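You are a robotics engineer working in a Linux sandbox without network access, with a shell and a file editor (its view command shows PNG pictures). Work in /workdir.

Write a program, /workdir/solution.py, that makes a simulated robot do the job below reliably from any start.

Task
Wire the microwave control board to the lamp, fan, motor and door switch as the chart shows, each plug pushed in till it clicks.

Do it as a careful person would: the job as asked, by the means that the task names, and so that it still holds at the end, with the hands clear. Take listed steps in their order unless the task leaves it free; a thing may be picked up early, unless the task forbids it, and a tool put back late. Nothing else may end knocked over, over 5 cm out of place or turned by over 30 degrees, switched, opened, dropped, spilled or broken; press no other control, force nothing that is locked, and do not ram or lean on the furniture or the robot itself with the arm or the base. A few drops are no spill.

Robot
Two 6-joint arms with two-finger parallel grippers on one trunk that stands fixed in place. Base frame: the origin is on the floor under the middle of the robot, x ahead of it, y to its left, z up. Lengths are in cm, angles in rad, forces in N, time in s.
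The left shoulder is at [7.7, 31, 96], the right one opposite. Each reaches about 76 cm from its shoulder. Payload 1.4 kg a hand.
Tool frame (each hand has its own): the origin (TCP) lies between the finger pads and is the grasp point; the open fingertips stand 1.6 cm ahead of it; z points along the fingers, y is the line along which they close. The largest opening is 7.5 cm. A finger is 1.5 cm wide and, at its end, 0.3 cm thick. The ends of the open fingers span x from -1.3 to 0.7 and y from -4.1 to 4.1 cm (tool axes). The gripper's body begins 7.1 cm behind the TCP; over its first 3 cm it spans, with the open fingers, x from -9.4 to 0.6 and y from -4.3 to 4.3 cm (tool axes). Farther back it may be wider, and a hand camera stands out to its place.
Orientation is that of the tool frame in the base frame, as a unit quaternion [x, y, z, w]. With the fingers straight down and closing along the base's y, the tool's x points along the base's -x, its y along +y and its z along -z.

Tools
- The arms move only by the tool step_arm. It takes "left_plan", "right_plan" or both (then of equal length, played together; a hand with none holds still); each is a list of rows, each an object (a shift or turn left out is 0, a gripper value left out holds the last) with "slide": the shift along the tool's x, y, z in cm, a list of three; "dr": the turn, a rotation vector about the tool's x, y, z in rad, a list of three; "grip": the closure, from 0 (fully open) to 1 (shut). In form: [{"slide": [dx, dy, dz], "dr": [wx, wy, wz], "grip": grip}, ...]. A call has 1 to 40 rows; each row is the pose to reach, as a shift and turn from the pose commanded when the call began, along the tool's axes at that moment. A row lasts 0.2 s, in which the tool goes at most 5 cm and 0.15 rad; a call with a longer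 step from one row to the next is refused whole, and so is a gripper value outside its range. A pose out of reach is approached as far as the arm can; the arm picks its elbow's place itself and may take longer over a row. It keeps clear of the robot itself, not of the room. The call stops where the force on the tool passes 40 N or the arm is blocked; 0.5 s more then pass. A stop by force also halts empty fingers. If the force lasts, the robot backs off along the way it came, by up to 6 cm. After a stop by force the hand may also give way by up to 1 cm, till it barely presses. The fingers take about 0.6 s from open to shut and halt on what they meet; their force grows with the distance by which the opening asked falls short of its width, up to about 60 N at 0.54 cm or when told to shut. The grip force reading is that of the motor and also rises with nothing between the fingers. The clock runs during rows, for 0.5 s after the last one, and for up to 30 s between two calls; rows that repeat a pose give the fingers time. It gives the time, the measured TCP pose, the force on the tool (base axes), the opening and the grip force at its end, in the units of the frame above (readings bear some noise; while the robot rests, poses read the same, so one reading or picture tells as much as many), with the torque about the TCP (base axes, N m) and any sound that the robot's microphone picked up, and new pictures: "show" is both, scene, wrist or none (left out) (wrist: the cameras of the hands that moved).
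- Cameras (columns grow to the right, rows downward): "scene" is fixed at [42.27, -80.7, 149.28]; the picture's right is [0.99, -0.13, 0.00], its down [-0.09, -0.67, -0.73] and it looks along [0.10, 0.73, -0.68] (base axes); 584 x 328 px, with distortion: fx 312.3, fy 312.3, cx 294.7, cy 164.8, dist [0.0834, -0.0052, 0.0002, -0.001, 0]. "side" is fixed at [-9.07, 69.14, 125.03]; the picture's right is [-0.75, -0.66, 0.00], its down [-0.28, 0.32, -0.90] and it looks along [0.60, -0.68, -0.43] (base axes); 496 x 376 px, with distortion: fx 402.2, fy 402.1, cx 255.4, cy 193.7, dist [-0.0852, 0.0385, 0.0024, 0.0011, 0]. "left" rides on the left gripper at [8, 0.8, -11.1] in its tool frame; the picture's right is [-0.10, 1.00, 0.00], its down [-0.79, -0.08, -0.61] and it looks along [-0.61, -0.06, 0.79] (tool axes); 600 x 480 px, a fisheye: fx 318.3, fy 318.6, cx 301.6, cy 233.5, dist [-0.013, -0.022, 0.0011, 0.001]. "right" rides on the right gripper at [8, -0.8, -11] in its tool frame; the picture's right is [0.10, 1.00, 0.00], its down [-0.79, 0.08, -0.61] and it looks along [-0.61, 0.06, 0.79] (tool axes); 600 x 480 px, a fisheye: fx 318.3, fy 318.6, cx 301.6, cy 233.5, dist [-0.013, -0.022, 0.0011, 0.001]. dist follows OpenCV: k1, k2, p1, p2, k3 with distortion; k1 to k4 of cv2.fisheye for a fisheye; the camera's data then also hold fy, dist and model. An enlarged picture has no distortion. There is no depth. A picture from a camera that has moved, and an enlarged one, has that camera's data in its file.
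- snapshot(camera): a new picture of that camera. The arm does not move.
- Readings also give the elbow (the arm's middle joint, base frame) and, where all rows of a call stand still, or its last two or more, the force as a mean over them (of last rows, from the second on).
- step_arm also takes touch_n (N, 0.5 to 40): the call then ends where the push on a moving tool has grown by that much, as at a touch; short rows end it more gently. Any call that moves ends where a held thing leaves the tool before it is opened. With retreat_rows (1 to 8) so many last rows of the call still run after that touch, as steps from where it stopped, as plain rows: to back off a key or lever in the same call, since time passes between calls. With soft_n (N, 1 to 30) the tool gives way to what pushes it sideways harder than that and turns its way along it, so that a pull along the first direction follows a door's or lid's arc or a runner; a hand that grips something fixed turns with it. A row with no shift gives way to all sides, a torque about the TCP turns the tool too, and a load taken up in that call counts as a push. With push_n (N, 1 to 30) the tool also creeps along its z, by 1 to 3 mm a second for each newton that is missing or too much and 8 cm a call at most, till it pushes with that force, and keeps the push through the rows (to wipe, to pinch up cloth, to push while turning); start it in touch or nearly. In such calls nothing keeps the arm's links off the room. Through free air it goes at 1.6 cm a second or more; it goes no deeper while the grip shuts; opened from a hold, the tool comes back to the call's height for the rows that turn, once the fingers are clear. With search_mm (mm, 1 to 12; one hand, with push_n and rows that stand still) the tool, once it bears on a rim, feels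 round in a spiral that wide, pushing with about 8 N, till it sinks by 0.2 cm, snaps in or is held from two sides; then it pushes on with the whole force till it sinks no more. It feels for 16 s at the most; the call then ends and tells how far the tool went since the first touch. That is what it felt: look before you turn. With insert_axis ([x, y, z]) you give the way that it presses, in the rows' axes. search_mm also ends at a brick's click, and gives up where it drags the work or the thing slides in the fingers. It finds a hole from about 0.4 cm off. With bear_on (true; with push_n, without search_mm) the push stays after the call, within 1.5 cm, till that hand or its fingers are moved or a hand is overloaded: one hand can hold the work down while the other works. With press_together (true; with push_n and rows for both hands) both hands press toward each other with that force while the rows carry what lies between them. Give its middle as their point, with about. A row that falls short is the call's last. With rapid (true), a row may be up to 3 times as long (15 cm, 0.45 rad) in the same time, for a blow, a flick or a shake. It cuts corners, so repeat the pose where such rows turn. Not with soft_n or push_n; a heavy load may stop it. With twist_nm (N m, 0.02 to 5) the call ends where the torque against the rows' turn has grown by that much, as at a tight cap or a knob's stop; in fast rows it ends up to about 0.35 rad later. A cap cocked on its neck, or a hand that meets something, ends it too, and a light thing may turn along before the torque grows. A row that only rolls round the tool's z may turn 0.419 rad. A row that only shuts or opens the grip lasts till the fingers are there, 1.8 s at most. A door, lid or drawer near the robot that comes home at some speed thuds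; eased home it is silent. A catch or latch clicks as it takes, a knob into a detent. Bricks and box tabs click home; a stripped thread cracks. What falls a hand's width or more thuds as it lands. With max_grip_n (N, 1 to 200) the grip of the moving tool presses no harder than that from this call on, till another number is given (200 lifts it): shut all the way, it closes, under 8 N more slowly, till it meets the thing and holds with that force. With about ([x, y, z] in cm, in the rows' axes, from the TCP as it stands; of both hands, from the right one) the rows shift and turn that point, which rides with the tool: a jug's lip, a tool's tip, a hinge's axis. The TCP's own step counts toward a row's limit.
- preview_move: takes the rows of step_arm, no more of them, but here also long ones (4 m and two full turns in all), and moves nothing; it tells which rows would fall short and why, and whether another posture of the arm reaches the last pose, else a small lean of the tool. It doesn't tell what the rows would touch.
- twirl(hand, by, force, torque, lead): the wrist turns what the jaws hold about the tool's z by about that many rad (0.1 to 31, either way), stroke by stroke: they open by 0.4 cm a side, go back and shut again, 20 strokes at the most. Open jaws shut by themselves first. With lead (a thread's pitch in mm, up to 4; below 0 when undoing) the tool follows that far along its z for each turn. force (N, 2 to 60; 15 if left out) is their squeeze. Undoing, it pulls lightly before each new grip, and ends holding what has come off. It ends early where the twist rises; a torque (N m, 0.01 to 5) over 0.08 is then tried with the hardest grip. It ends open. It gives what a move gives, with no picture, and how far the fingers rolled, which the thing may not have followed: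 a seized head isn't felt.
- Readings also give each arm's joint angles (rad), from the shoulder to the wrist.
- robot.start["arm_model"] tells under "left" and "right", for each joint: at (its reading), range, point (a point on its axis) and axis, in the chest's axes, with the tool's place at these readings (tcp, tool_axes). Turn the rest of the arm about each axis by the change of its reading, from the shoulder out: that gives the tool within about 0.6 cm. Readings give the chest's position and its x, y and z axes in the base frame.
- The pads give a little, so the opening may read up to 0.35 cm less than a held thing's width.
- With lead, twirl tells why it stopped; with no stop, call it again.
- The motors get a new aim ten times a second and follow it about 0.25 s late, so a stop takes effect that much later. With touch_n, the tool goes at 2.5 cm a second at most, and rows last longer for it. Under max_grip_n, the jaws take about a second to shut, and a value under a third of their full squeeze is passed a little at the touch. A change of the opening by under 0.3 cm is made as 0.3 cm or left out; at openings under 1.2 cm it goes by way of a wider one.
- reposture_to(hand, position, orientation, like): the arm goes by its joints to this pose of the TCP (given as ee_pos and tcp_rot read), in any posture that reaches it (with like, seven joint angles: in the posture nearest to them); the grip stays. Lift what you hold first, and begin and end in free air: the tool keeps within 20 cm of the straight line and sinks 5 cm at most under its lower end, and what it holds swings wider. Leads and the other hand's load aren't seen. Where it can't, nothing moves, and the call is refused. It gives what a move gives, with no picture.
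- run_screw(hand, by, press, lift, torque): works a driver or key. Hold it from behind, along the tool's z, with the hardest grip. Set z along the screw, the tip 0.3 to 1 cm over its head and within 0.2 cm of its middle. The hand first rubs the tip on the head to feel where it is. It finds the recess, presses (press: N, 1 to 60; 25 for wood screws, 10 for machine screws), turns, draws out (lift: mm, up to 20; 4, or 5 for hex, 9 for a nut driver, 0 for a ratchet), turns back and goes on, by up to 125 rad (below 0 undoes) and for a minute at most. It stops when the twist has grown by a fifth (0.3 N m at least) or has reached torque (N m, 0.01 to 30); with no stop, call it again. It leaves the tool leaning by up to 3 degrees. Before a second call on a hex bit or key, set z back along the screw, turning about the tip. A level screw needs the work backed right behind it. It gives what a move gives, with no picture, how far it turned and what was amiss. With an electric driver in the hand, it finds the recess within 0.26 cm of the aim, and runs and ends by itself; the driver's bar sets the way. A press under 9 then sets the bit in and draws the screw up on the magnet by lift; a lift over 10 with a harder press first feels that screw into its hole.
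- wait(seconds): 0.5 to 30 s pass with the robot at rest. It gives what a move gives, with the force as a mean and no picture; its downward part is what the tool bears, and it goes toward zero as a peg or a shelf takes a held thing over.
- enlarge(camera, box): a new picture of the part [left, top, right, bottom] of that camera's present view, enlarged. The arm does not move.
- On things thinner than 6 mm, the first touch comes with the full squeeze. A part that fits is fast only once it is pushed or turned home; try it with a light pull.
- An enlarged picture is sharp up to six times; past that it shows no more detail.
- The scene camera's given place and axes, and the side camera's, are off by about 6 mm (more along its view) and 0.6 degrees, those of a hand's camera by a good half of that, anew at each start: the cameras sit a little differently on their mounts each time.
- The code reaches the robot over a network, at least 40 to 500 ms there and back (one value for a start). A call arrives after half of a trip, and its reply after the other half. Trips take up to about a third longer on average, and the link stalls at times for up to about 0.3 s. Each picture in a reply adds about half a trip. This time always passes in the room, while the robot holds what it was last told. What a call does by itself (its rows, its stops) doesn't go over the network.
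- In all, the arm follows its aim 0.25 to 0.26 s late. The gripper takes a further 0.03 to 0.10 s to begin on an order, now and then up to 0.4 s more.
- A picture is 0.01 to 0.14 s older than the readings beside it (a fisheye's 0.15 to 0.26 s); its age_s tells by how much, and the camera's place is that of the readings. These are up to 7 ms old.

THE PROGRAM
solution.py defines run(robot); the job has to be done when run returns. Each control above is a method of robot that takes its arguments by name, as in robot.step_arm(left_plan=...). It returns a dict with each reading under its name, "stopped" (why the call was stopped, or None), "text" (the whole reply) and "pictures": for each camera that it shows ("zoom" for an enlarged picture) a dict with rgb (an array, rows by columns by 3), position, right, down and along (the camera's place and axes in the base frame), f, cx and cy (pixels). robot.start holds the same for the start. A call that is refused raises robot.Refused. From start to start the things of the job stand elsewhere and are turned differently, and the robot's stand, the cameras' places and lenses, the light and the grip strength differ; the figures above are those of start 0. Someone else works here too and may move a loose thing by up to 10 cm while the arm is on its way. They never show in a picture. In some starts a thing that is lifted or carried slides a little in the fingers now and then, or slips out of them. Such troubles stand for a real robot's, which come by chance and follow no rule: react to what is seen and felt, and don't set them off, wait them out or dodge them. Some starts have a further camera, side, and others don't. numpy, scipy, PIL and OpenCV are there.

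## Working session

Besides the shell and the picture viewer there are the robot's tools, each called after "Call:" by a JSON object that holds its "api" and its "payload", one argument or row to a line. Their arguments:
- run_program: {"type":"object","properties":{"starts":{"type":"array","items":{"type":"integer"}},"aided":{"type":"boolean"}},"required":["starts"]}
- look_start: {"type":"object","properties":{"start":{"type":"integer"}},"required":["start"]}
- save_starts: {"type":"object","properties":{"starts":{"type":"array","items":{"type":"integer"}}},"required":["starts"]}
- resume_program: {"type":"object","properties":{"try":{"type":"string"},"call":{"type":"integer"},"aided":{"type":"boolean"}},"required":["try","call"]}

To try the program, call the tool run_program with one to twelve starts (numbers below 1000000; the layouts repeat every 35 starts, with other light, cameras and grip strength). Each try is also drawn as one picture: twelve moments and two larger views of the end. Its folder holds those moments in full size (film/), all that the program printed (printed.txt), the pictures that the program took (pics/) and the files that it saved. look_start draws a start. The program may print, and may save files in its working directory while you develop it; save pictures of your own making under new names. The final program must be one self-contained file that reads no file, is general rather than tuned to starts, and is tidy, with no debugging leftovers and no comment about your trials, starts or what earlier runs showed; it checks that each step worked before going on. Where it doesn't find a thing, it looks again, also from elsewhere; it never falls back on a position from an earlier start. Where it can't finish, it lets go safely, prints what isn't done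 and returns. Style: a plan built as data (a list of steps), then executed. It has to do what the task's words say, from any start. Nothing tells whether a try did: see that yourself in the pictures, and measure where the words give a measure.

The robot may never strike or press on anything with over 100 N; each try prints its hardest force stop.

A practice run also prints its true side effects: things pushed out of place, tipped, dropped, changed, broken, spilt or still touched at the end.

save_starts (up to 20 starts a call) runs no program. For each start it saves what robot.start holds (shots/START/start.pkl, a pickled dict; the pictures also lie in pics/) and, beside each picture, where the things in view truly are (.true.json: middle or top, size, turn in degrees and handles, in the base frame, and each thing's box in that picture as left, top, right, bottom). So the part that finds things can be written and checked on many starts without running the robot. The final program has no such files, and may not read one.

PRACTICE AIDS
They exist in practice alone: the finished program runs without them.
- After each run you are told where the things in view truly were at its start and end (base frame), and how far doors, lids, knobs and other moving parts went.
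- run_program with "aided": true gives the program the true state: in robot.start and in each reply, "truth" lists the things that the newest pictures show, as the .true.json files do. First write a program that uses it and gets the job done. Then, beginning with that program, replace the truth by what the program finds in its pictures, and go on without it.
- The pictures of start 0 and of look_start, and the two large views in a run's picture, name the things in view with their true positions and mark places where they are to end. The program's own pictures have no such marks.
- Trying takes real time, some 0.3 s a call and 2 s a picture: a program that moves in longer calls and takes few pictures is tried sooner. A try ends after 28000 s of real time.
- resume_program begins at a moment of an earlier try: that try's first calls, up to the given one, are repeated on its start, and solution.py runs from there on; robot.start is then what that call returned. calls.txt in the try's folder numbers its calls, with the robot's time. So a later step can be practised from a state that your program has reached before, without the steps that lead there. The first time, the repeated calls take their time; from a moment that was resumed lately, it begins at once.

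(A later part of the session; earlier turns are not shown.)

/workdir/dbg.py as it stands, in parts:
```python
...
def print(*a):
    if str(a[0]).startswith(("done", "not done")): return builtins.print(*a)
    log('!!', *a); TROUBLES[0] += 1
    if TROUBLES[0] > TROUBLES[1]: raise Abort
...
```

Call:
{"api": "run_program", "payload": {
  "starts": [439,440,441,442,446,447,449,450,451,452,454,435]
}}

```text
start 439: the program ran to its end; ended at 587 s after 483 calls; force stops 0; side effects: none; picture: runs/075_start439/film.png
truly, at the start (base frame, cm): yellow harness lead middle [41.1, 34.7, 74.2]; yellow harness plug middle [51.6, 32.3, 74.6], turned -116.0 degrees; yellow harness plug middle [49.5, 28.0, 74.6], turned -116.0 degrees; blue harness lead middle [61.6, 32.0, 74.2]; blue harness plug middle [71.7, 35.4, 74.6], turned -84.0 degrees; blue harness plug middle [72.2, 30.7, 74.6], turned -84.0 degrees; red harness lead middle [41.6, -31.4, 74.2]; red harness plug middle [52.3, -32.8, 74.6], turned -111.0 degrees; red harness plug middle [50.6, -37.3, 74.6], turned -111.0 degrees; green harness lead middle [50.0, -28.1, 74.2]; green harness plug middle [59.9, -26.2, 74.6], turned -81.0 degrees; green harness plug middle [60.7, -30.9, 74.6], turned -81.0 degrees
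truly, at the end (base frame, cm): yellow harness lead middle [42.7, 14.4, 76.2]; yellow harness plug middle [48.4, 4.1, 77.6], turned -103.0 degrees; yellow harness plug middle [52.3, 22.1, 77.6], turned -96.0 degrees; blue harness lead middle [40.4, 10.5, 76.5]; blue harness plug middle [47.6, 0.3, 77.6], turned -102.0 degrees; blue harness plug middle [50.8, 14.9, 77.6], turned -102.0 degrees; red harness lead middle [39.3, 0.3, 76.4]; red harness plug middle [45.2, -10.4, 77.6], turned -105.0 degrees; red harness plug middle [49.2, 7.7, 77.6], turned -102.0 degrees; green harness lead middle [36.7, -8.9, 76.2]; green harness plug middle [43.6, -17.8, 77.6], turned -104.0 degrees; green harness plug middle [46.8, -3.4, 77.6], turned -101.0 degrees
done: all eight plugs are home

start 440: the program ran to its end; ended at 713 s after 478 calls; force stops 0; side effects: none; picture: runs/075_start440/film.png
truly, at the start (base frame, cm): yellow harness lead middle [42.7, 41.0, 74.2]; yellow harness plug middle [53.4, 39.4, 74.6], turned -112.0 degrees; yellow harness plug middle [51.6, 34.9, 74.6], turned -112.0 degrees; blue harness lead middle [56.9, 46.2, 74.2]; blue harness plug middle [67.6, 46.3, 74.6], turned -102.0 degrees; blue harness plug middle [66.6, 41.6, 74.6], turned -102.0 degrees; red harness lead middle [43.4, -40.0, 74.2]; red harness plug middle [52.2, -33.8, 74.6], turned -68.0 degrees; red harness plug middle [54.0, -38.3, 74.6], turned -68.0 degrees; green harness lead middle [44.7, -25.1, 74.2]; green harness plug middle [55.3, -23.2, 74.6], turned -93.0 degrees; green harness plug middle [55.0, -28.0, 74.6], turned -93.0 degrees
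truly, at the end (base frame, cm): yellow harness lead middle [39.2, 19.9, 76.4]; yellow harness plug middle [45.9, 10.1, 77.6], turned -97.0 degrees; yellow harness plug middle [47.9, 28.5, 77.6], turned -95.0 degrees; blue harness lead middle [37.2, 15.5, 76.6]; blue harness plug middle [45.5, 6.3, 77.6], turned -96.0 degrees; blue harness plug middle [47.1, 21.1, 77.6], turned -96.0 degrees; red harness lead middle [36.9, 5.3, 76.5]; red harness plug middle [44.3, -4.7, 77.6], turned -97.0 degrees; red harness plug middle [46.3, 13.9, 77.6], turned -96.0 degrees; green harness lead middle [35.9, -4.0, 75.8]; green harness plug middle [43.5, -12.2, 77.6], turned -97.0 degrees; green harness plug middle [45.1, 2.5, 77.6], turned -95.0 degrees
done: all eight plugs are home

start 441: the program ran to its end; ended at 791 s after 448 calls; force stops 0; side effects: none; picture: runs/075_start441/film.png
truly, at the start (base frame, cm): yellow harness lead middle [60.6, 42.6, 74.2]; yellow harness plug middle [71.0, 39.8, 74.6], turned -118.0 degrees; yellow harness plug middle [68.7, 35.5, 74.6], turned -118.0 degrees; blue harness lead middle [54.4, 51.4, 74.2]; blue harness plug middle [65.1, 51.3, 74.6], turned -103.0 degrees; blue harness plug middle [64.0, 46.7, 74.6], turned -103.0 degrees; red harness lead middle [53.3, -28.1, 74.2]; red harness plug middle [64.3, -29.2, 74.6], turned -118.0 degrees; red harness plug middle [62.0, -33.4, 74.6], turned -118.0 degrees; green harness lead middle [48.2, -20.1, 74.2]; green harness plug middle [58.8, -21.2, 74.6], turned -109.0 degrees; green harness plug middle [57.3, -25.8, 74.6], turned -109.0 degrees
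truly, at the end (base frame, cm): yellow harness lead middle [46.1, 19.3, 76.4]; yellow harness plug middle [52.1, 9.0, 77.6], turned -100.0 degrees; yellow harness plug middle [55.4, 27.3, 77.6], turned -99.0 degrees; blue harness lead middle [43.9, 15.2, 76.5]; blue harness plug middle [51.4, 5.2, 77.6], turned -100.0 degrees; blue harness plug middle [54.1, 19.9, 77.6], turned -100.0 degrees; red harness lead middle [43.5, 5.1, 76.2]; red harness plug middle [49.5, -5.7, 77.6], turned -101.0 degrees; red harness plug middle [52.8, 12.7, 77.6], turned -100.0 degrees; green harness lead middle [41.2, -4.3, 75.8]; green harness plug middle [48.1, -13.0, 77.6], turned -102.0 degrees; green harness plug middle [50.7, 1.5, 77.6], turned -100.0 degrees
done: all eight plugs are home

start 442: the program ran to its end; ended at 721 s after 570 calls; force stops 0; side effects: none; picture: runs/075_start442/film.png
truly, at the start (base frame, cm): yellow harness lead middle [54.1, 23.8, 74.2]; yellow harness plug middle [62.9, 29.9, 74.6], turned -68.0 degrees; yellow harness plug middle [64.7, 25.4, 74.6], turned -68.0 degrees; blue harness lead middle [44.1, 38.7, 74.2]; blue harness plug middle [54.8, 38.0, 74.6], turned -107.0 degrees; blue harness plug middle [53.5, 33.4, 74.6], turned -107.0 degrees; red harness lead middle [65.2, -39.2, 74.3]; red harness plug middle [74.3, -32.8, 74.6], turned -90.0 degrees; red harness plug middle [74.3, -37.6, 74.6], turned -90.0 degrees; green harness lead middle [56.1, -32.2, 74.2]; green harness plug middle [67.2, -32.1, 74.6], turned -115.0 degrees; green harness plug middle [65.2, -36.4, 74.7], turned -115.0 degrees
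truly, at the end (base frame, cm): yellow harness lead middle [38.6, 5.4, 76.2]; yellow harness plug middle [46.1, -3.9, 77.6], turned -93.0 degrees; yellow harness plug middle [46.4, 14.6, 77.6], turned -90.0 degrees; blue harness lead middle [37.0, 0.9, 76.5]; blue harness plug middle [46.1, -7.7, 77.6], turned -92.0 degrees; blue harness plug middle [46.3, 7.1, 77.6], turned -90.0 degrees; red harness lead middle [38.3, -9.5, 76.5]; red harness plug middle [45.9, -18.8, 77.6], turned -92.0 degrees; red harness plug middle [46.2, -0.3, 77.6], turned -86.0 degrees; green harness lead middle [37.6, -18.3, 76.2]; green harness plug middle [45.8, -26.4, 77.6], turned -91.0 degrees; green harness plug middle [46.1, -11.6, 77.6], turned -91.0 degrees
setback (advance): the plug has slid in the fingers
done: all eight plugs are home

start 446: the program ran to its end; ended at 556 s after 419 calls; force stops 0; side effects: none; picture: runs/075_start446/film.png
truly, at the start (base frame, cm): yellow harness lead middle [53.9, 33.6, 74.2]; yellow harness plug middle [63.7, 38.1, 74.6], turned -79.0 degrees; yellow harness plug middle [64.7, 33.4, 74.6], turned -79.0 degrees; blue harness lead middle [51.8, 47.6, 74.2]; blue harness plug middle [61.1, 52.9, 74.6], turned -74.0 degrees; blue harness plug middle [62.5, 48.3, 74.6], turned -74.0 degrees; red harness lead middle [45.5, -28.4, 74.2]; red harness plug middle [56.2, -28.1, 74.6], turned -101.0 degrees; red harness plug middle [55.3, -32.8, 74.6], turned -101.0 degrees; green harness lead middle [53.1, -26.4, 74.5]; green harness plug middle [61.1, -22.8, 74.6], turned -51.0 degrees; green harness plug middle [64.1, -26.5, 74.6], turned -51.0 degrees; test rig middle [55.5, 6.1, 77.6], turned -82.0 degrees
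truly, at the end (base frame, cm): yellow harness lead middle [40.2, 14.9, 76.4]; yellow harness plug middle [49.0, 7.0, 77.6], turned -82.0 degrees; yellow harness plug middle [46.3, 25.4, 77.6], turned -81.0 degrees; blue harness lead middle [39.3, 10.3, 76.4]; blue harness plug middle [49.5, 3.3, 77.6], turned -84.0 degrees; blue harness plug middle [47.4, 18.0, 77.6], turned -81.0 degrees; red harness lead middle [42.2, 0.3, 76.0]; red harness plug middle [51.2, -7.7, 77.6], turned -83.0 degrees; red harness plug middle [48.5, 10.7, 77.6], turned -80.0 degrees; green harness lead middle [43.2, -9.4, 76.2]; green harness plug middle [52.3, -15.1, 77.6], turned -83.0 degrees; green harness plug middle [50.1, -0.5, 77.6], turned -80.0 degrees
done: all eight plugs are home

start 447: the program ran to its end; ended at 647 s after 475 calls; force stops 0; side effects: none; picture: runs/075_start447/film.png
truly, at the start (base frame, cm): yellow harness lead middle [47.8, 19.4, 74.2]; yellow harness plug middle [56.6, 25.5, 74.6], turned -68.0 degrees; yellow harness plug middle [58.4, 21.1, 74.6], turned -68.0 degrees; blue harness lead middle [55.1, 30.1, 74.2]; blue harness plug middle [63.3, 37.0, 74.6], turned -63.0 degrees; blue harness plug middle [65.5, 32.8, 74.6], turned -63.0 degrees; red harness lead middle [52.6, -43.2, 74.5]; red harness plug middle [63.4, -45.0, 74.6], turned -118.0 degrees; red harness plug middle [61.1, -49.2, 74.6], turned -118.0 degrees; green harness lead middle [47.3, -41.6, 74.2]; green harness plug middle [56.4, -35.8, 74.6], turned -70.0 degrees; green harness plug middle [58.0, -40.3, 74.6], turned -70.0 degrees
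truly, at the end (base frame, cm): yellow harness lead middle [37.5, 1.3, 76.3]; yellow harness plug middle [46.9, -6.7, 77.6], turned -81.0 degrees; yellow harness plug middle [43.8, 11.6, 77.6], turned -80.0 degrees; blue harness lead middle [37.9, -4.5, 76.0]; blue harness plug middle [47.5, -10.5, 77.6], turned -81.0 degrees; blue harness plug middle [45.1, 4.2, 77.6], turned -80.0 degrees; red harness lead middle [39.6, -13.7, 76.7]; red harness plug middle [49.3, -21.4, 77.6], turned -81.0 degrees; red harness plug middle [46.3, -3.0, 77.6], turned -81.0 degrees; green harness lead middle [41.0, -23.0, 75.9]; green harness plug middle [50.6, -28.9, 77.6], turned -81.0 degrees; green harness plug middle [48.1, -14.3, 77.6], turned -80.0 degrees
done: all eight plugs are home

start 449: the program ran to its end; ended at 640 s after 450 calls; force stops 0; side effects: none; picture: runs/075_start449/film.png
truly, at the start (base frame, cm): yellow harness lead middle [46.5, 25.8, 74.2]; yellow harness plug middle [56.7, 29.3, 74.6], turned -84.0 degrees; yellow harness plug middle [57.2, 24.5, 74.6], turned -84.0 degrees; blue harness lead middle [52.5, 36.1, 74.2]; blue harness plug middle [63.2, 37.5, 74.6], turned -95.0 degrees; blue harness plug middle [62.8, 32.8, 74.6], turned -95.0 degrees; red harness lead middle [51.9, -43.1, 74.2]; red harness plug middle [62.6, -43.9, 74.6], turned -107.0 degrees; red harness plug middle [61.2, -48.4, 74.6], turned -107.0 degrees; green harness lead middle [41.8, -34.7, 74.2]; green harness plug middle [51.6, -30.3, 74.6], turned -79.0 degrees; green harness plug middle [52.6, -35.0, 74.6], turned -79.0 degrees
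truly, at the end (base frame, cm): yellow harness lead middle [42.3, 8.9, 76.2]; yellow harness plug middle [49.7, -0.3, 77.6], turned -94.0 degrees; yellow harness plug middle [50.1, 18.2, 77.6], turned -89.0 degrees; blue harness lead middle [40.8, 4.5, 76.5]; blue harness plug middle [49.6, -4.1, 77.6], turned -94.0 degrees; blue harness plug middle [49.9, 10.7, 77.6], turned -91.0 degrees; red harness lead middle [41.3, -5.8, 76.6]; red harness plug middle [49.4, -15.2, 77.6], turned -91.0 degrees; red harness plug middle [49.8, 3.4, 77.6], turned -91.0 degrees; green harness lead middle [41.0, -15.2, 75.8]; green harness plug middle [49.3, -22.7, 77.6], turned -92.0 degrees; green harness plug middle [49.6, -8.0, 77.6], turned -91.0 degrees
setback (advance): the plug has slid in the fingers
done: all eight plugs are home

start 450: the program ran to its end; ended at 600 s after 450 calls; force stops 0; side effects: none; picture: runs/075_start450/film.png
truly, at the start (base frame, cm): yellow harness lead middle [51.5, 29.4, 74.2]; yellow harness plug middle [61.2, 34.0, 74.6], turned -77.0 degrees; yellow harness plug middle [62.2, 29.3, 74.6], turned -77.0 degrees; blue harness lead middle [42.8, 45.6, 74.2]; blue harness plug middle [53.3, 47.8, 74.6], turned -91.0 degrees; blue harness plug middle [53.2, 43.0, 74.6], turned -91.0 degrees; red harness lead middle [57.6, -30.3, 74.3]; red harness plug middle [67.2, -25.2, 74.6], turned -110.0 degrees; red harness plug middle [65.5, -29.7, 74.6], turned -110.0 degrees; green harness lead middle [44.0, -25.6, 74.2]; green harness plug middle [54.8, -25.1, 74.6], turned -100.0 degrees; green harness plug middle [53.9, -29.8, 74.7], turned -100.0 degrees; test rig middle [54.4, 2.0, 77.6], turned -101.0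 degrees
truly, at the end (base frame, cm): yellow harness lead middle [42.2, 15.9, 76.5]; yellow harness plug middle [48.4, 5.1, 77.6], turned -101.0 degrees; yellow harness plug middle [52.0, 23.4, 77.6], turned -101.0 degrees; blue harness lead middle [40.8, 10.5, 76.0]; blue harness plug middle [47.7, 1.4, 77.6], turned -101.0 degrees; blue harness plug middle [50.5, 16.0, 77.6], turned -101.0 degrees; red harness lead middle [40.7, 1.4, 76.1]; red harness plug middle [45.5, -9.5, 77.6], turned -102.0 degrees; red harness plug middle [49.1, 8.9, 77.6], turned -101.0 degrees; green harness lead middle [37.2, -8.0, 75.8]; green harness plug middle [44.1, -16.8, 77.6], turned -102.0 degrees; green harness plug middle [46.9, -2.3, 77.6], turned -100.0 degrees
done: all eight plugs are home

start 451: the program ran to its end; ended at 771 s after 500 calls; force stops 0; side effects: none; picture: runs/075_start451/film.png
truly, at the start (base frame, cm): yellow harness lead middle [60.5, 26.9, 74.2]; yellow harness plug middle [69.1, 24.7, 74.6], turned -90.0 degrees; yellow harness plug middle [69.1, 19.9, 74.6], turned -90.0 degrees; blue harness lead middle [52.1, 43.6, 74.2]; blue harness plug middle [62.8, 44.5, 74.6], turned -98.0 degrees; blue harness plug middle [62.1, 39.7, 74.6], turned -98.0 degrees; red harness lead middle [45.2, -44.1, 74.2]; red harness plug middle [55.0, -39.7, 74.6], turned -79.0 degrees; red harness plug middle [55.9, -44.4, 74.6], turned -79.0 degrees; green harness lead middle [40.0, -32.6, 74.2]; green harness plug middle [47.4, -24.9, 74.6], turned -57.0 degrees; green harness plug middle [50.1, -28.9, 74.6], turned -57.0 degrees; test rig middle [53.7, 2.9, 77.6], turned -89.0 degrees
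truly, at the end (base frame, cm): yellow harness lead middle [39.3, 13.6, 75.9]; yellow harness plug middle [46.9, 5.0, 77.6], turned -89.0 degrees; yellow harness plug middle [46.5, 23.5, 77.6], turned -88.0 degrees; blue harness lead middle [38.2, 8.6, 76.0]; blue harness plug middle [47.0, 1.2, 77.6], turned -89.0 degrees; blue harness plug middle [46.7, 16.0, 77.5], turned -88.0 degrees; red harness lead middle [39.3, -1.0, 76.1]; red harness plug middle [47.2, -9.9, 77.6], turned -90.0 degrees; red harness plug middle [46.8, 8.7, 77.6], turned -88.0 degrees; green harness lead middle [38.8, -10.2, 75.8]; green harness plug middle [47.3, -17.5, 77.6], turned -90.0 degrees; green harness plug middle [47.0, -2.7, 77.6], turned -88.0 degrees
done: all eight plugs are home

start 452: the program ran to its end; ended at 1062 s after 611 calls; force stops 0; side effects: none; picture: runs/075_start452/film.png
truly, at the start (base frame, cm): yellow harness lead middle [37.9, 17.7, 74.2]; yellow harness plug middle [45.0, 25.8, 74.7], turned -54.0 degrees; yellow harness plug middle [47.8, 21.9, 74.6], turned -54.0 degrees; blue harness lead middle [50.1, 26.5, 74.3]; blue harness plug middle [58.4, 26.5, 74.6], turned -70.0 degrees; blue harness plug middle [60.0, 21.9, 74.6], turned -70.0 degrees; red harness lead middle [43.2, -49.6, 74.2]; red harness plug middle [52.3, -43.9, 74.6], turned -71.0 degrees; red harness plug middle [53.9, -48.4, 74.6], turned -71.0 degrees; green harness lead middle [49.9, -34.1, 74.2]; green harness plug middle [60.3, -37.1, 74.6], turned -119.0 degrees; green harness plug middle [57.9, -41.3, 74.6], turned -119.0 degrees; test rig middle [53.2, -7.6, 77.7], turned -100.0 degrees
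truly, at the end (base frame, cm): yellow harness lead middle [40.5, 5.8, 76.1]; yellow harness plug middle [46.5, -4.8, 77.6], turned -101.0 degrees; yellow harness plug middle [50.0, 13.4, 77.6], turned -99.0 degrees; blue harness lead middle [39.0, -0.4, 76.2]; blue harness plug middle [45.8, -8.6, 77.6], turned -102.0 degrees; blue harness plug middle [48.6, 6.0, 77.6], turned -99.0 degrees; red harness lead middle [37.2, -9.2, 76.9]; red harness plug middle [43.8, -19.5, 77.6], turned -101.0 degrees; red harness plug middle [47.2, -1.2, 77.6], turned -100.0 degrees; green harness lead middle [35.8, -21.2, 76.7]; green harness plug middle [42.4, -26.9, 77.6], turned 79.0 degrees; green harness plug middle [45.1, -12.4, 77.6], turned -100.0 degrees
setback (hoist): the right arm stopped in row 4 (right hand): the held thing left the tool; the commanded pose is now the measured one
done: all eight plugs are home

start 454: the program ran to its end; ended at 672 s after 475 calls; force stops 1, the hardest at 40 N; side effects: none; picture: runs/075_start454/film.png
truly, at the start (base frame, cm): yellow harness lead middle [58.6, 26.0, 74.2]; yellow harness plug middle [68.7, 29.6, 74.6], turned -83.0 degrees; yellow harness plug middle [69.3, 24.9, 74.6], turned -83.0 degrees; blue harness lead middle [35.1, 47.3, 74.2]; blue harness plug middle [45.8, 48.4, 74.6], turned -97.0 degrees; blue harness plug middle [45.2, 43.7, 74.6], turned -97.0 degrees; red harness lead middle [43.9, -38.5, 74.2]; red harness plug middle [53.6, -33.9, 74.6], turned -78.0 degrees; red harness plug middle [54.6, -38.5, 74.6], turned -78.0 degrees; green harness lead middle [53.5, -29.1, 74.2]; green harness plug middle [62.6, -24.1, 74.6], turned -66.0 degrees; green harness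 plug middle [64.5, -28.5, 74.6], turned -66.0 degrees; test rig middle [53.4, 2.9, 77.7], turned -82.0 degrees
truly, at the end (base frame, cm): yellow harness lead middle [37.2, 11.4, 76.4]; yellow harness plug middle [46.4, 3.6, 77.6], turned -81.0 degrees; yellow harness plug middle [43.4, 21.9, 77.6], turned -80.0 degrees; blue harness lead middle [36.2, 6.2, 76.0]; blue harness plug middle [47.0, -0.1, 77.6], turned 99.0 degrees; blue harness plug middle [44.6, 14.5, 77.6], turned 101.0 degrees; red harness lead middle [39.3, -3.3, 76.3]; red harness plug middle [48.8, -11.1, 77.6], turned -83.0 degrees; red harness plug middle [45.8, 7.3, 77.6], turned -79.0 degrees; green harness lead middle [40.5, -13.1, 76.0]; green harness plug middle [50.0, -18.5, 77.6], turned -81.0 degrees; green harness plug middle [47.6, -3.9, 77.6], turned -80.0 degrees
done: all eight plugs are home

start 435: the program ran to its end; ended at 998 s after 665 calls; force stops 0; side effects: none; picture: runs/075_start435/film.png
truly, at the start (base frame, cm): yellow harness lead middle [39.8, 36.7, 74.2]; yellow harness plug middle [50.1, 39.9, 74.7], turned -86.0 degrees; yellow harness plug middle [50.5, 35.1, 74.6], turned -86.0 degrees; blue harness lead middle [51.1, 41.8, 74.3]; blue harness plug middle [59.8, 41.6, 74.6], turned -75.0 degrees; blue harness plug middle [61.0, 37.0, 74.6], turned -75.0 degrees; red harness lead middle [45.6, -32.5, 74.4]; red harness plug middle [56.0, -29.7, 74.6], turned -85.0 degrees; red harness plug middle [56.2, -34.6, 74.6], turned -89.0 degrees; green harness lead middle [41.4, -27.0, 74.4]; green harness plug middle [49.8, -20.0, 74.6], turned -64.0 degrees; green harness plug middle [51.5, -24.5, 74.6], turned -64.0 degrees
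truly, at the end (base frame, cm): yellow harness lead middle [41.1, 18.6, 76.6]; yellow harness plug middle [49.6, 9.3, 77.6], turned 85.0 degrees; yellow harness plug middle [51.1, 27.8, 77.6], turned 86.0 degrees; blue harness lead middle [41.2, 13.8, 77.1]; blue harness plug middle [49.2, 5.5, 77.6], turned -95.0 degrees; blue harness plug middle [50.5, 20.3, 77.6], turned -95.0 degrees; red harness lead middle [41.1, 6.4, 76.1]; red harness plug middle [48.3, -5.5, 77.6], turned -96.0 degrees; red harness plug middle [49.9, 13.1, 77.6], turned -95.0 degrees; green harness lead middle [41.8, -7.9, 75.8]; green harness plug middle [47.7, -13.0, 77.6], turned -96.0 degrees; green harness plug middle [48.8, 1.6, 77.6], turned -88.0 degrees
setback (advance): the hand doesn't get down to the plug
setback (advance): the hand doesn't get down to the plug
setback (advance): the hand doesn't get down to the plug
done: all eight plugs are home
```

```bash
cd /workdir && cat > t_end.py <<'EOF'
import numpy as np
# true end places as reported: yellow, yellow, blue, blue, red, red, green, green
D = """358 44.2 2.3 43.6 20.9 44.4 -1.5 43.8 13.4 44.8 -12.6 44.1 6.0 45.0 -20.1 44.5 -5.3
363 45.4 10.2 47.7 28.7 44.9 6.5 46.8 21.2 43.5 -4.5 45.8 13.9 42.6 -12.0 44.4 2.6
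365 49.6 9.3 51.1 27.8 49.3 5.5 50.5 20.3 48.3 -5.6 49.9 13.1 47.7 -13.0 48.9 1.7
373 47.8 -1.2 48.5 17.4 47.6 -5.0 48.2 9.9 47.2 -16.1 47.9 2.6 46.9 -23.5 47.5 -8.8
374 43.8 4.4 43.9 22.9 43.8 0.5 43.9 15.4 43.7 -10.5 43.9 8.1 43.7 -18.1 43.8 -3.3
364 48.0 3.3 45.8 21.8 48.4 -0.4 46.7 14.3 49.7 -11.5 47.5 7.0 50.6 -18.9 48.9 -4.2
357 44.9 4.6 43.0 23.1 45.2 0.8 43.8 15.7 46.4 -10.2 44.5 8.3 47.1 -17.7 45.6 -3.0
375 46.6 3.9 43.7 22.2 47.2 0.1 44.9 14.8 48.8 -10.8 46.0 7.6 50.0 -18.3 47.8 -3.7
383 46.9 7.4 43.8 25.7 47.5 3.7 45.1 18.3 49.4 -7.3 46.3 11.1 50.7 -14.7 48.2 -0.1
389 46.2 -2.2 41.1 15.6 47.3 -5.9 43.2 8.4 50.3 -16.6 45.2 1.4 52.4 -23.8 48.3 -9.6
391 46.6 -1.3 44.9 17.2 46.9 -5.1 45.6 9.7 47.9 -16.2 46.2 2.4 48.5 -23.7 47.2 -9.0
378 49.7 14.3 47.6 32.7 50.2 10.5 48.4 25.3 51.4 -0.6 49.3 18.0 52.2 -7.9 50.6 6.6
420 45.6 -0.6 48.2 17.8 45.1 -4.4 47.2 10.4 43.6 -15.4 46.2 3.1 42.5 -22.8 44.6 -8.2
421 49.2 -5.5 52.2 12.7 48.5 -9.3 51.0 5.3 46.7 -20.3 49.8 -1.9 45.5 -27.7 47.9 -13.1
422 49.3 0.6 50.0 19.2 49.1 -3.1 49.7 11.7 48.6 -14.3 49.4 4.4 48.4 -21.7 49.0 -7.0
423 45.1 5.5 44.9 24.1 45.1 1.8 45.0 16.6 45.2 -9.3 45.1 9.3 45.3 -16.9 45.1 -2.1
425 52.0 10.5 51.6 29.0 52.1 6.7 51.8 21.5 52.3 -4.4 51.9 14.2 52.5 -11.9 52.2 2.8
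429 45.6 -5.1 48.4 13.3 45.0 -8.8 47.2 5.8 43.4 -19.9 46.2 -1.4 42.3 -27.3 44.5 -12.7
430 46.0 3.8 44.9 22.3 46.2 0.0 45.3 14.9 46.9 -11.1 45.8 7.5 47.3 -18.5 46.4 -3.8
431 46.7 3.9 49.5 22.2 46.1 0.1 48.4 14.8 44.4 -10.9 47.3 7.6 43.3 -18.3 45.5 -3.7
432 46.8 7.0 45.7 25.5 47.1 3.2 46.1 18.0 47.8 -7.9 46.6 10.7 48.2 -15.4 47.3 -0.7
436 46.3 -8.3 41.9 9.7 47.2 -12.1 43.7 2.4 49.8 -22.9 45.4 -4.7 51.5 -30.1 48.1 -15.8
437 45.9 9.7 47.1 28.3 45.6 6.0 46.6 20.8 44.8 -5.1 46.1 13.5 44.3 -12.6 45.3 2.1
438 47.3 5.8 50.2 24.1 46.7 2.0 49.0 16.7 44.9 -8.9 47.8 9.5 43.7 -16.3 46.1 -1.8
439 48.4 4.1 52.3 22.1 47.6 0.3 50.8 14.9 45.2 -10.4 49.2 7.7 43.6 -17.8 46.8 -3.4
440 45.9 10.1 47.9 28.5 45.5 6.3 47.1 21.1 44.3 -4.7 46.3 13.9 43.5 -12.2 45.1 2.5
441 52.1 9.0 55.4 27.3 51.4 5.2 54.1 19.9 49.5 -5.7 52.8 12.7 48.1 -13.0 50.7 1.5
442 46.1 -3.9 46.4 14.6 46.1 -7.7 46.3 7.1 45.9 -18.8 46.2 -0.3 45.8 -26.4 46.1 -11.6
446 49.0 7.0 46.3 25.4 49.5 3.3 47.4 18.0 51.2 -7.7 48.5 10.7 52.3 -15.1 50.1 -0.5
447 46.9 -6.7 43.8 11.6 47.5 -10.5 45.1 4.2 49.3 -21.4 46.3 -3.0 50.6 -28.9 48.1 -14.3
449 49.7 -0.3 50.1 18.2 49.6 -4.1 49.9 10.7 49.4 -15.2 49.8 3.4 49.3 -22.7 49.6 -8.0
450 48.4 5.1 52.0 23.4 47.7 1.4 50.5 16.0 45.5 -9.5 49.1 8.9 44.1 -16.8 46.9 -2.3
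451 46.9 5.0 46.5 23.5 47.0 1.2 46.7 16.0 47.2 -9.9 46.8 8.7 47.3 -17.5 47.0 -2.7
452 46.5 -4.8 50.0 13.4 45.8 -8.6 48.6 6.0 43.8 -19.5 47.2 -1.2 42.4 -26.9 45.1 -12.4
454 46.4 3.6 43.4 21.9 47.0 -0.1 44.6 14.5 48.8 -11.1 45.8 7.3 50.0 -18.5 47.6 -3.9
435 49.6 9.3 51.1 27.8 49.2 5.5 50.5 20.3 48.3 -5.5 49.9 13.1 47.7 -13.0 48.8 1.6"""
S = np.array((20.5, 13.0, 5.7, 1.9, -1.9, -5.7, -13.0, -20.5))[[3, 0, 4, 1, 6, 2, 7, 5]]
worst = []
for line in D.splitlines():
    n, *v = line.split(); P = np.array(v, float).reshape(8, 2); P -= P.mean(0)
    y = P.T @ S; y /= np.linalg.norm(y); x = np.array([y[1], -y[0]])
    worst.append((round(np.abs(P @ x).max(), 2), round(np.abs(P @ y - S).max(), 2), n))
print(len(worst), 'largest depth miss', sorted(worst)[-4:], 'largest side miss', max(w[1] for w in worst))
EOF
python3 t_end.py; for R in runs/075_start454 runs/075_start452; do for a in $(grep reposture $R/calls.txt | cut -d' ' -f1); do echo -n "$R "; sed -n "$((a-9)),$((a+6))p" $R/calls.txt | awk '{printf "%s:%s:%s ", $1,$2,substr($4,1,4)}'; echo; done; done; cat runs/07[345]_*/printed.txt | cut -c1-70 | sort | uniq -c; grep -l 'slid' runs/07[345]_*/printed.txt | wc -l; cmp solution.py runs/075_start454/solution.py && cmp solution.py old/final_v10.py && echo same
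```

```text
36 largest depth miss [(np.float64(0.06), np.float64(0.11), '378'), (np.float64(0.07), np.float64(0.07), '422'), (np.float64(0.07), np.float64(0.12), '442'), (np.float64(0.1), np.float64(0.12), '435')] largest side miss 0.13
runs/075_start454 396:567.4:step 397:568.3:step 398:569.3:step 399:570.3:step 400:572.2:step 401:572.5:enla 402:574.4:step 403:574.7:enla 404:576.4:step 405:577.4:repo 406:578.7:step 407:580.2:step 408:582.8:step 409:585.0:step 410:585.2:snap 411:585.6:enla 
runs/075_start452 258:442.5:step 259:443.7:step 260:445.9:step 261:446.4:enla 262:449.2:step 263:450.9:step 264:452.8:step 265:455.6:step 266:458.0:step 267:459.1:repo 268:459.6:snap 269:460.3:enla 270:465.2:step 271:468.0:step 272:468.4:snap 273:471.2:step 
runs/075_start452 399:685.3:enla 400:687.7:step 401:688.2:enla 402:690.6:step 403:692.6:step 404:694.8:step 405:696.9:step 406:698.7:step 407:701.0:step 408:702.2:repo 409:704.4:step 410:706.0:step 411:707.7:step 412:710.5:step 413:713.8:step 414:714.3:snap 
runs/075_start452 541:945.9:step 542:947.1:step 543:948.2:step 544:949.4:step 545:950.6:step 546:952.2:step 547:954.0:step 548:956.8:step 549:962.8:step 550:963.9:repo 551:964.4:snap 552:965.3:enla 553:970.8:step 554:973.3:step 555:973.8:enla 556:976.2:step 
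     36 done: all eight plugs are home
      2 setback (advance): the fingers didn't close on the plug
      8 setback (advance): the hand doesn't get down to the plug
      1 setback (advance): the plug can't be brought before the hole
      9 setback (advance): the plug has slid in the fingers
      1 setback (advance): the plug isn't where it was
      3 setback (advance): there is no free place for the plug
      1 setback (hoist): the right arm stopped in row 4 (right hand): the held
9
same
```

View /workdir/runs/075_start452/film.png

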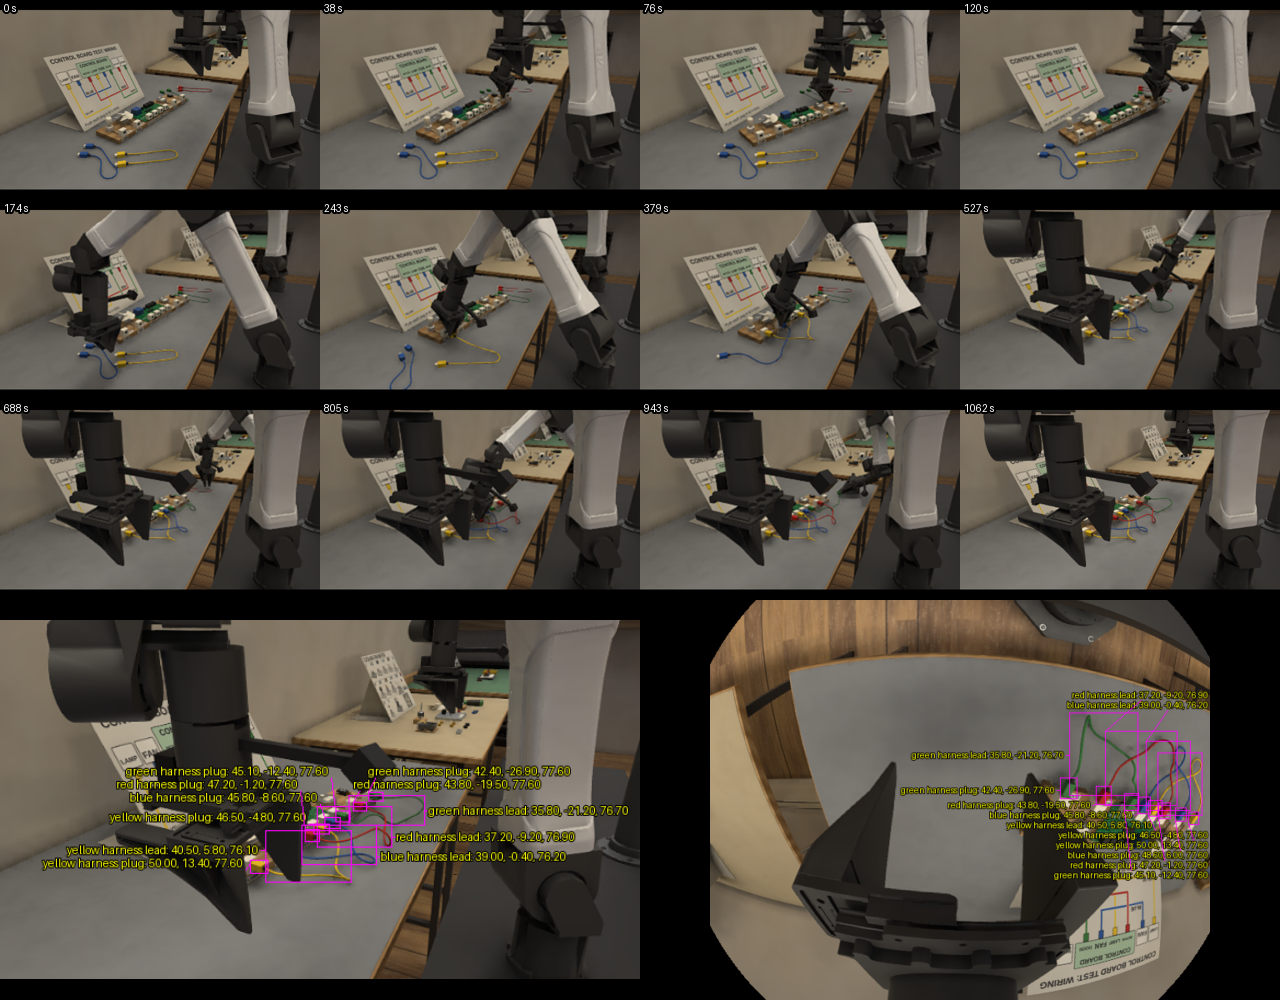

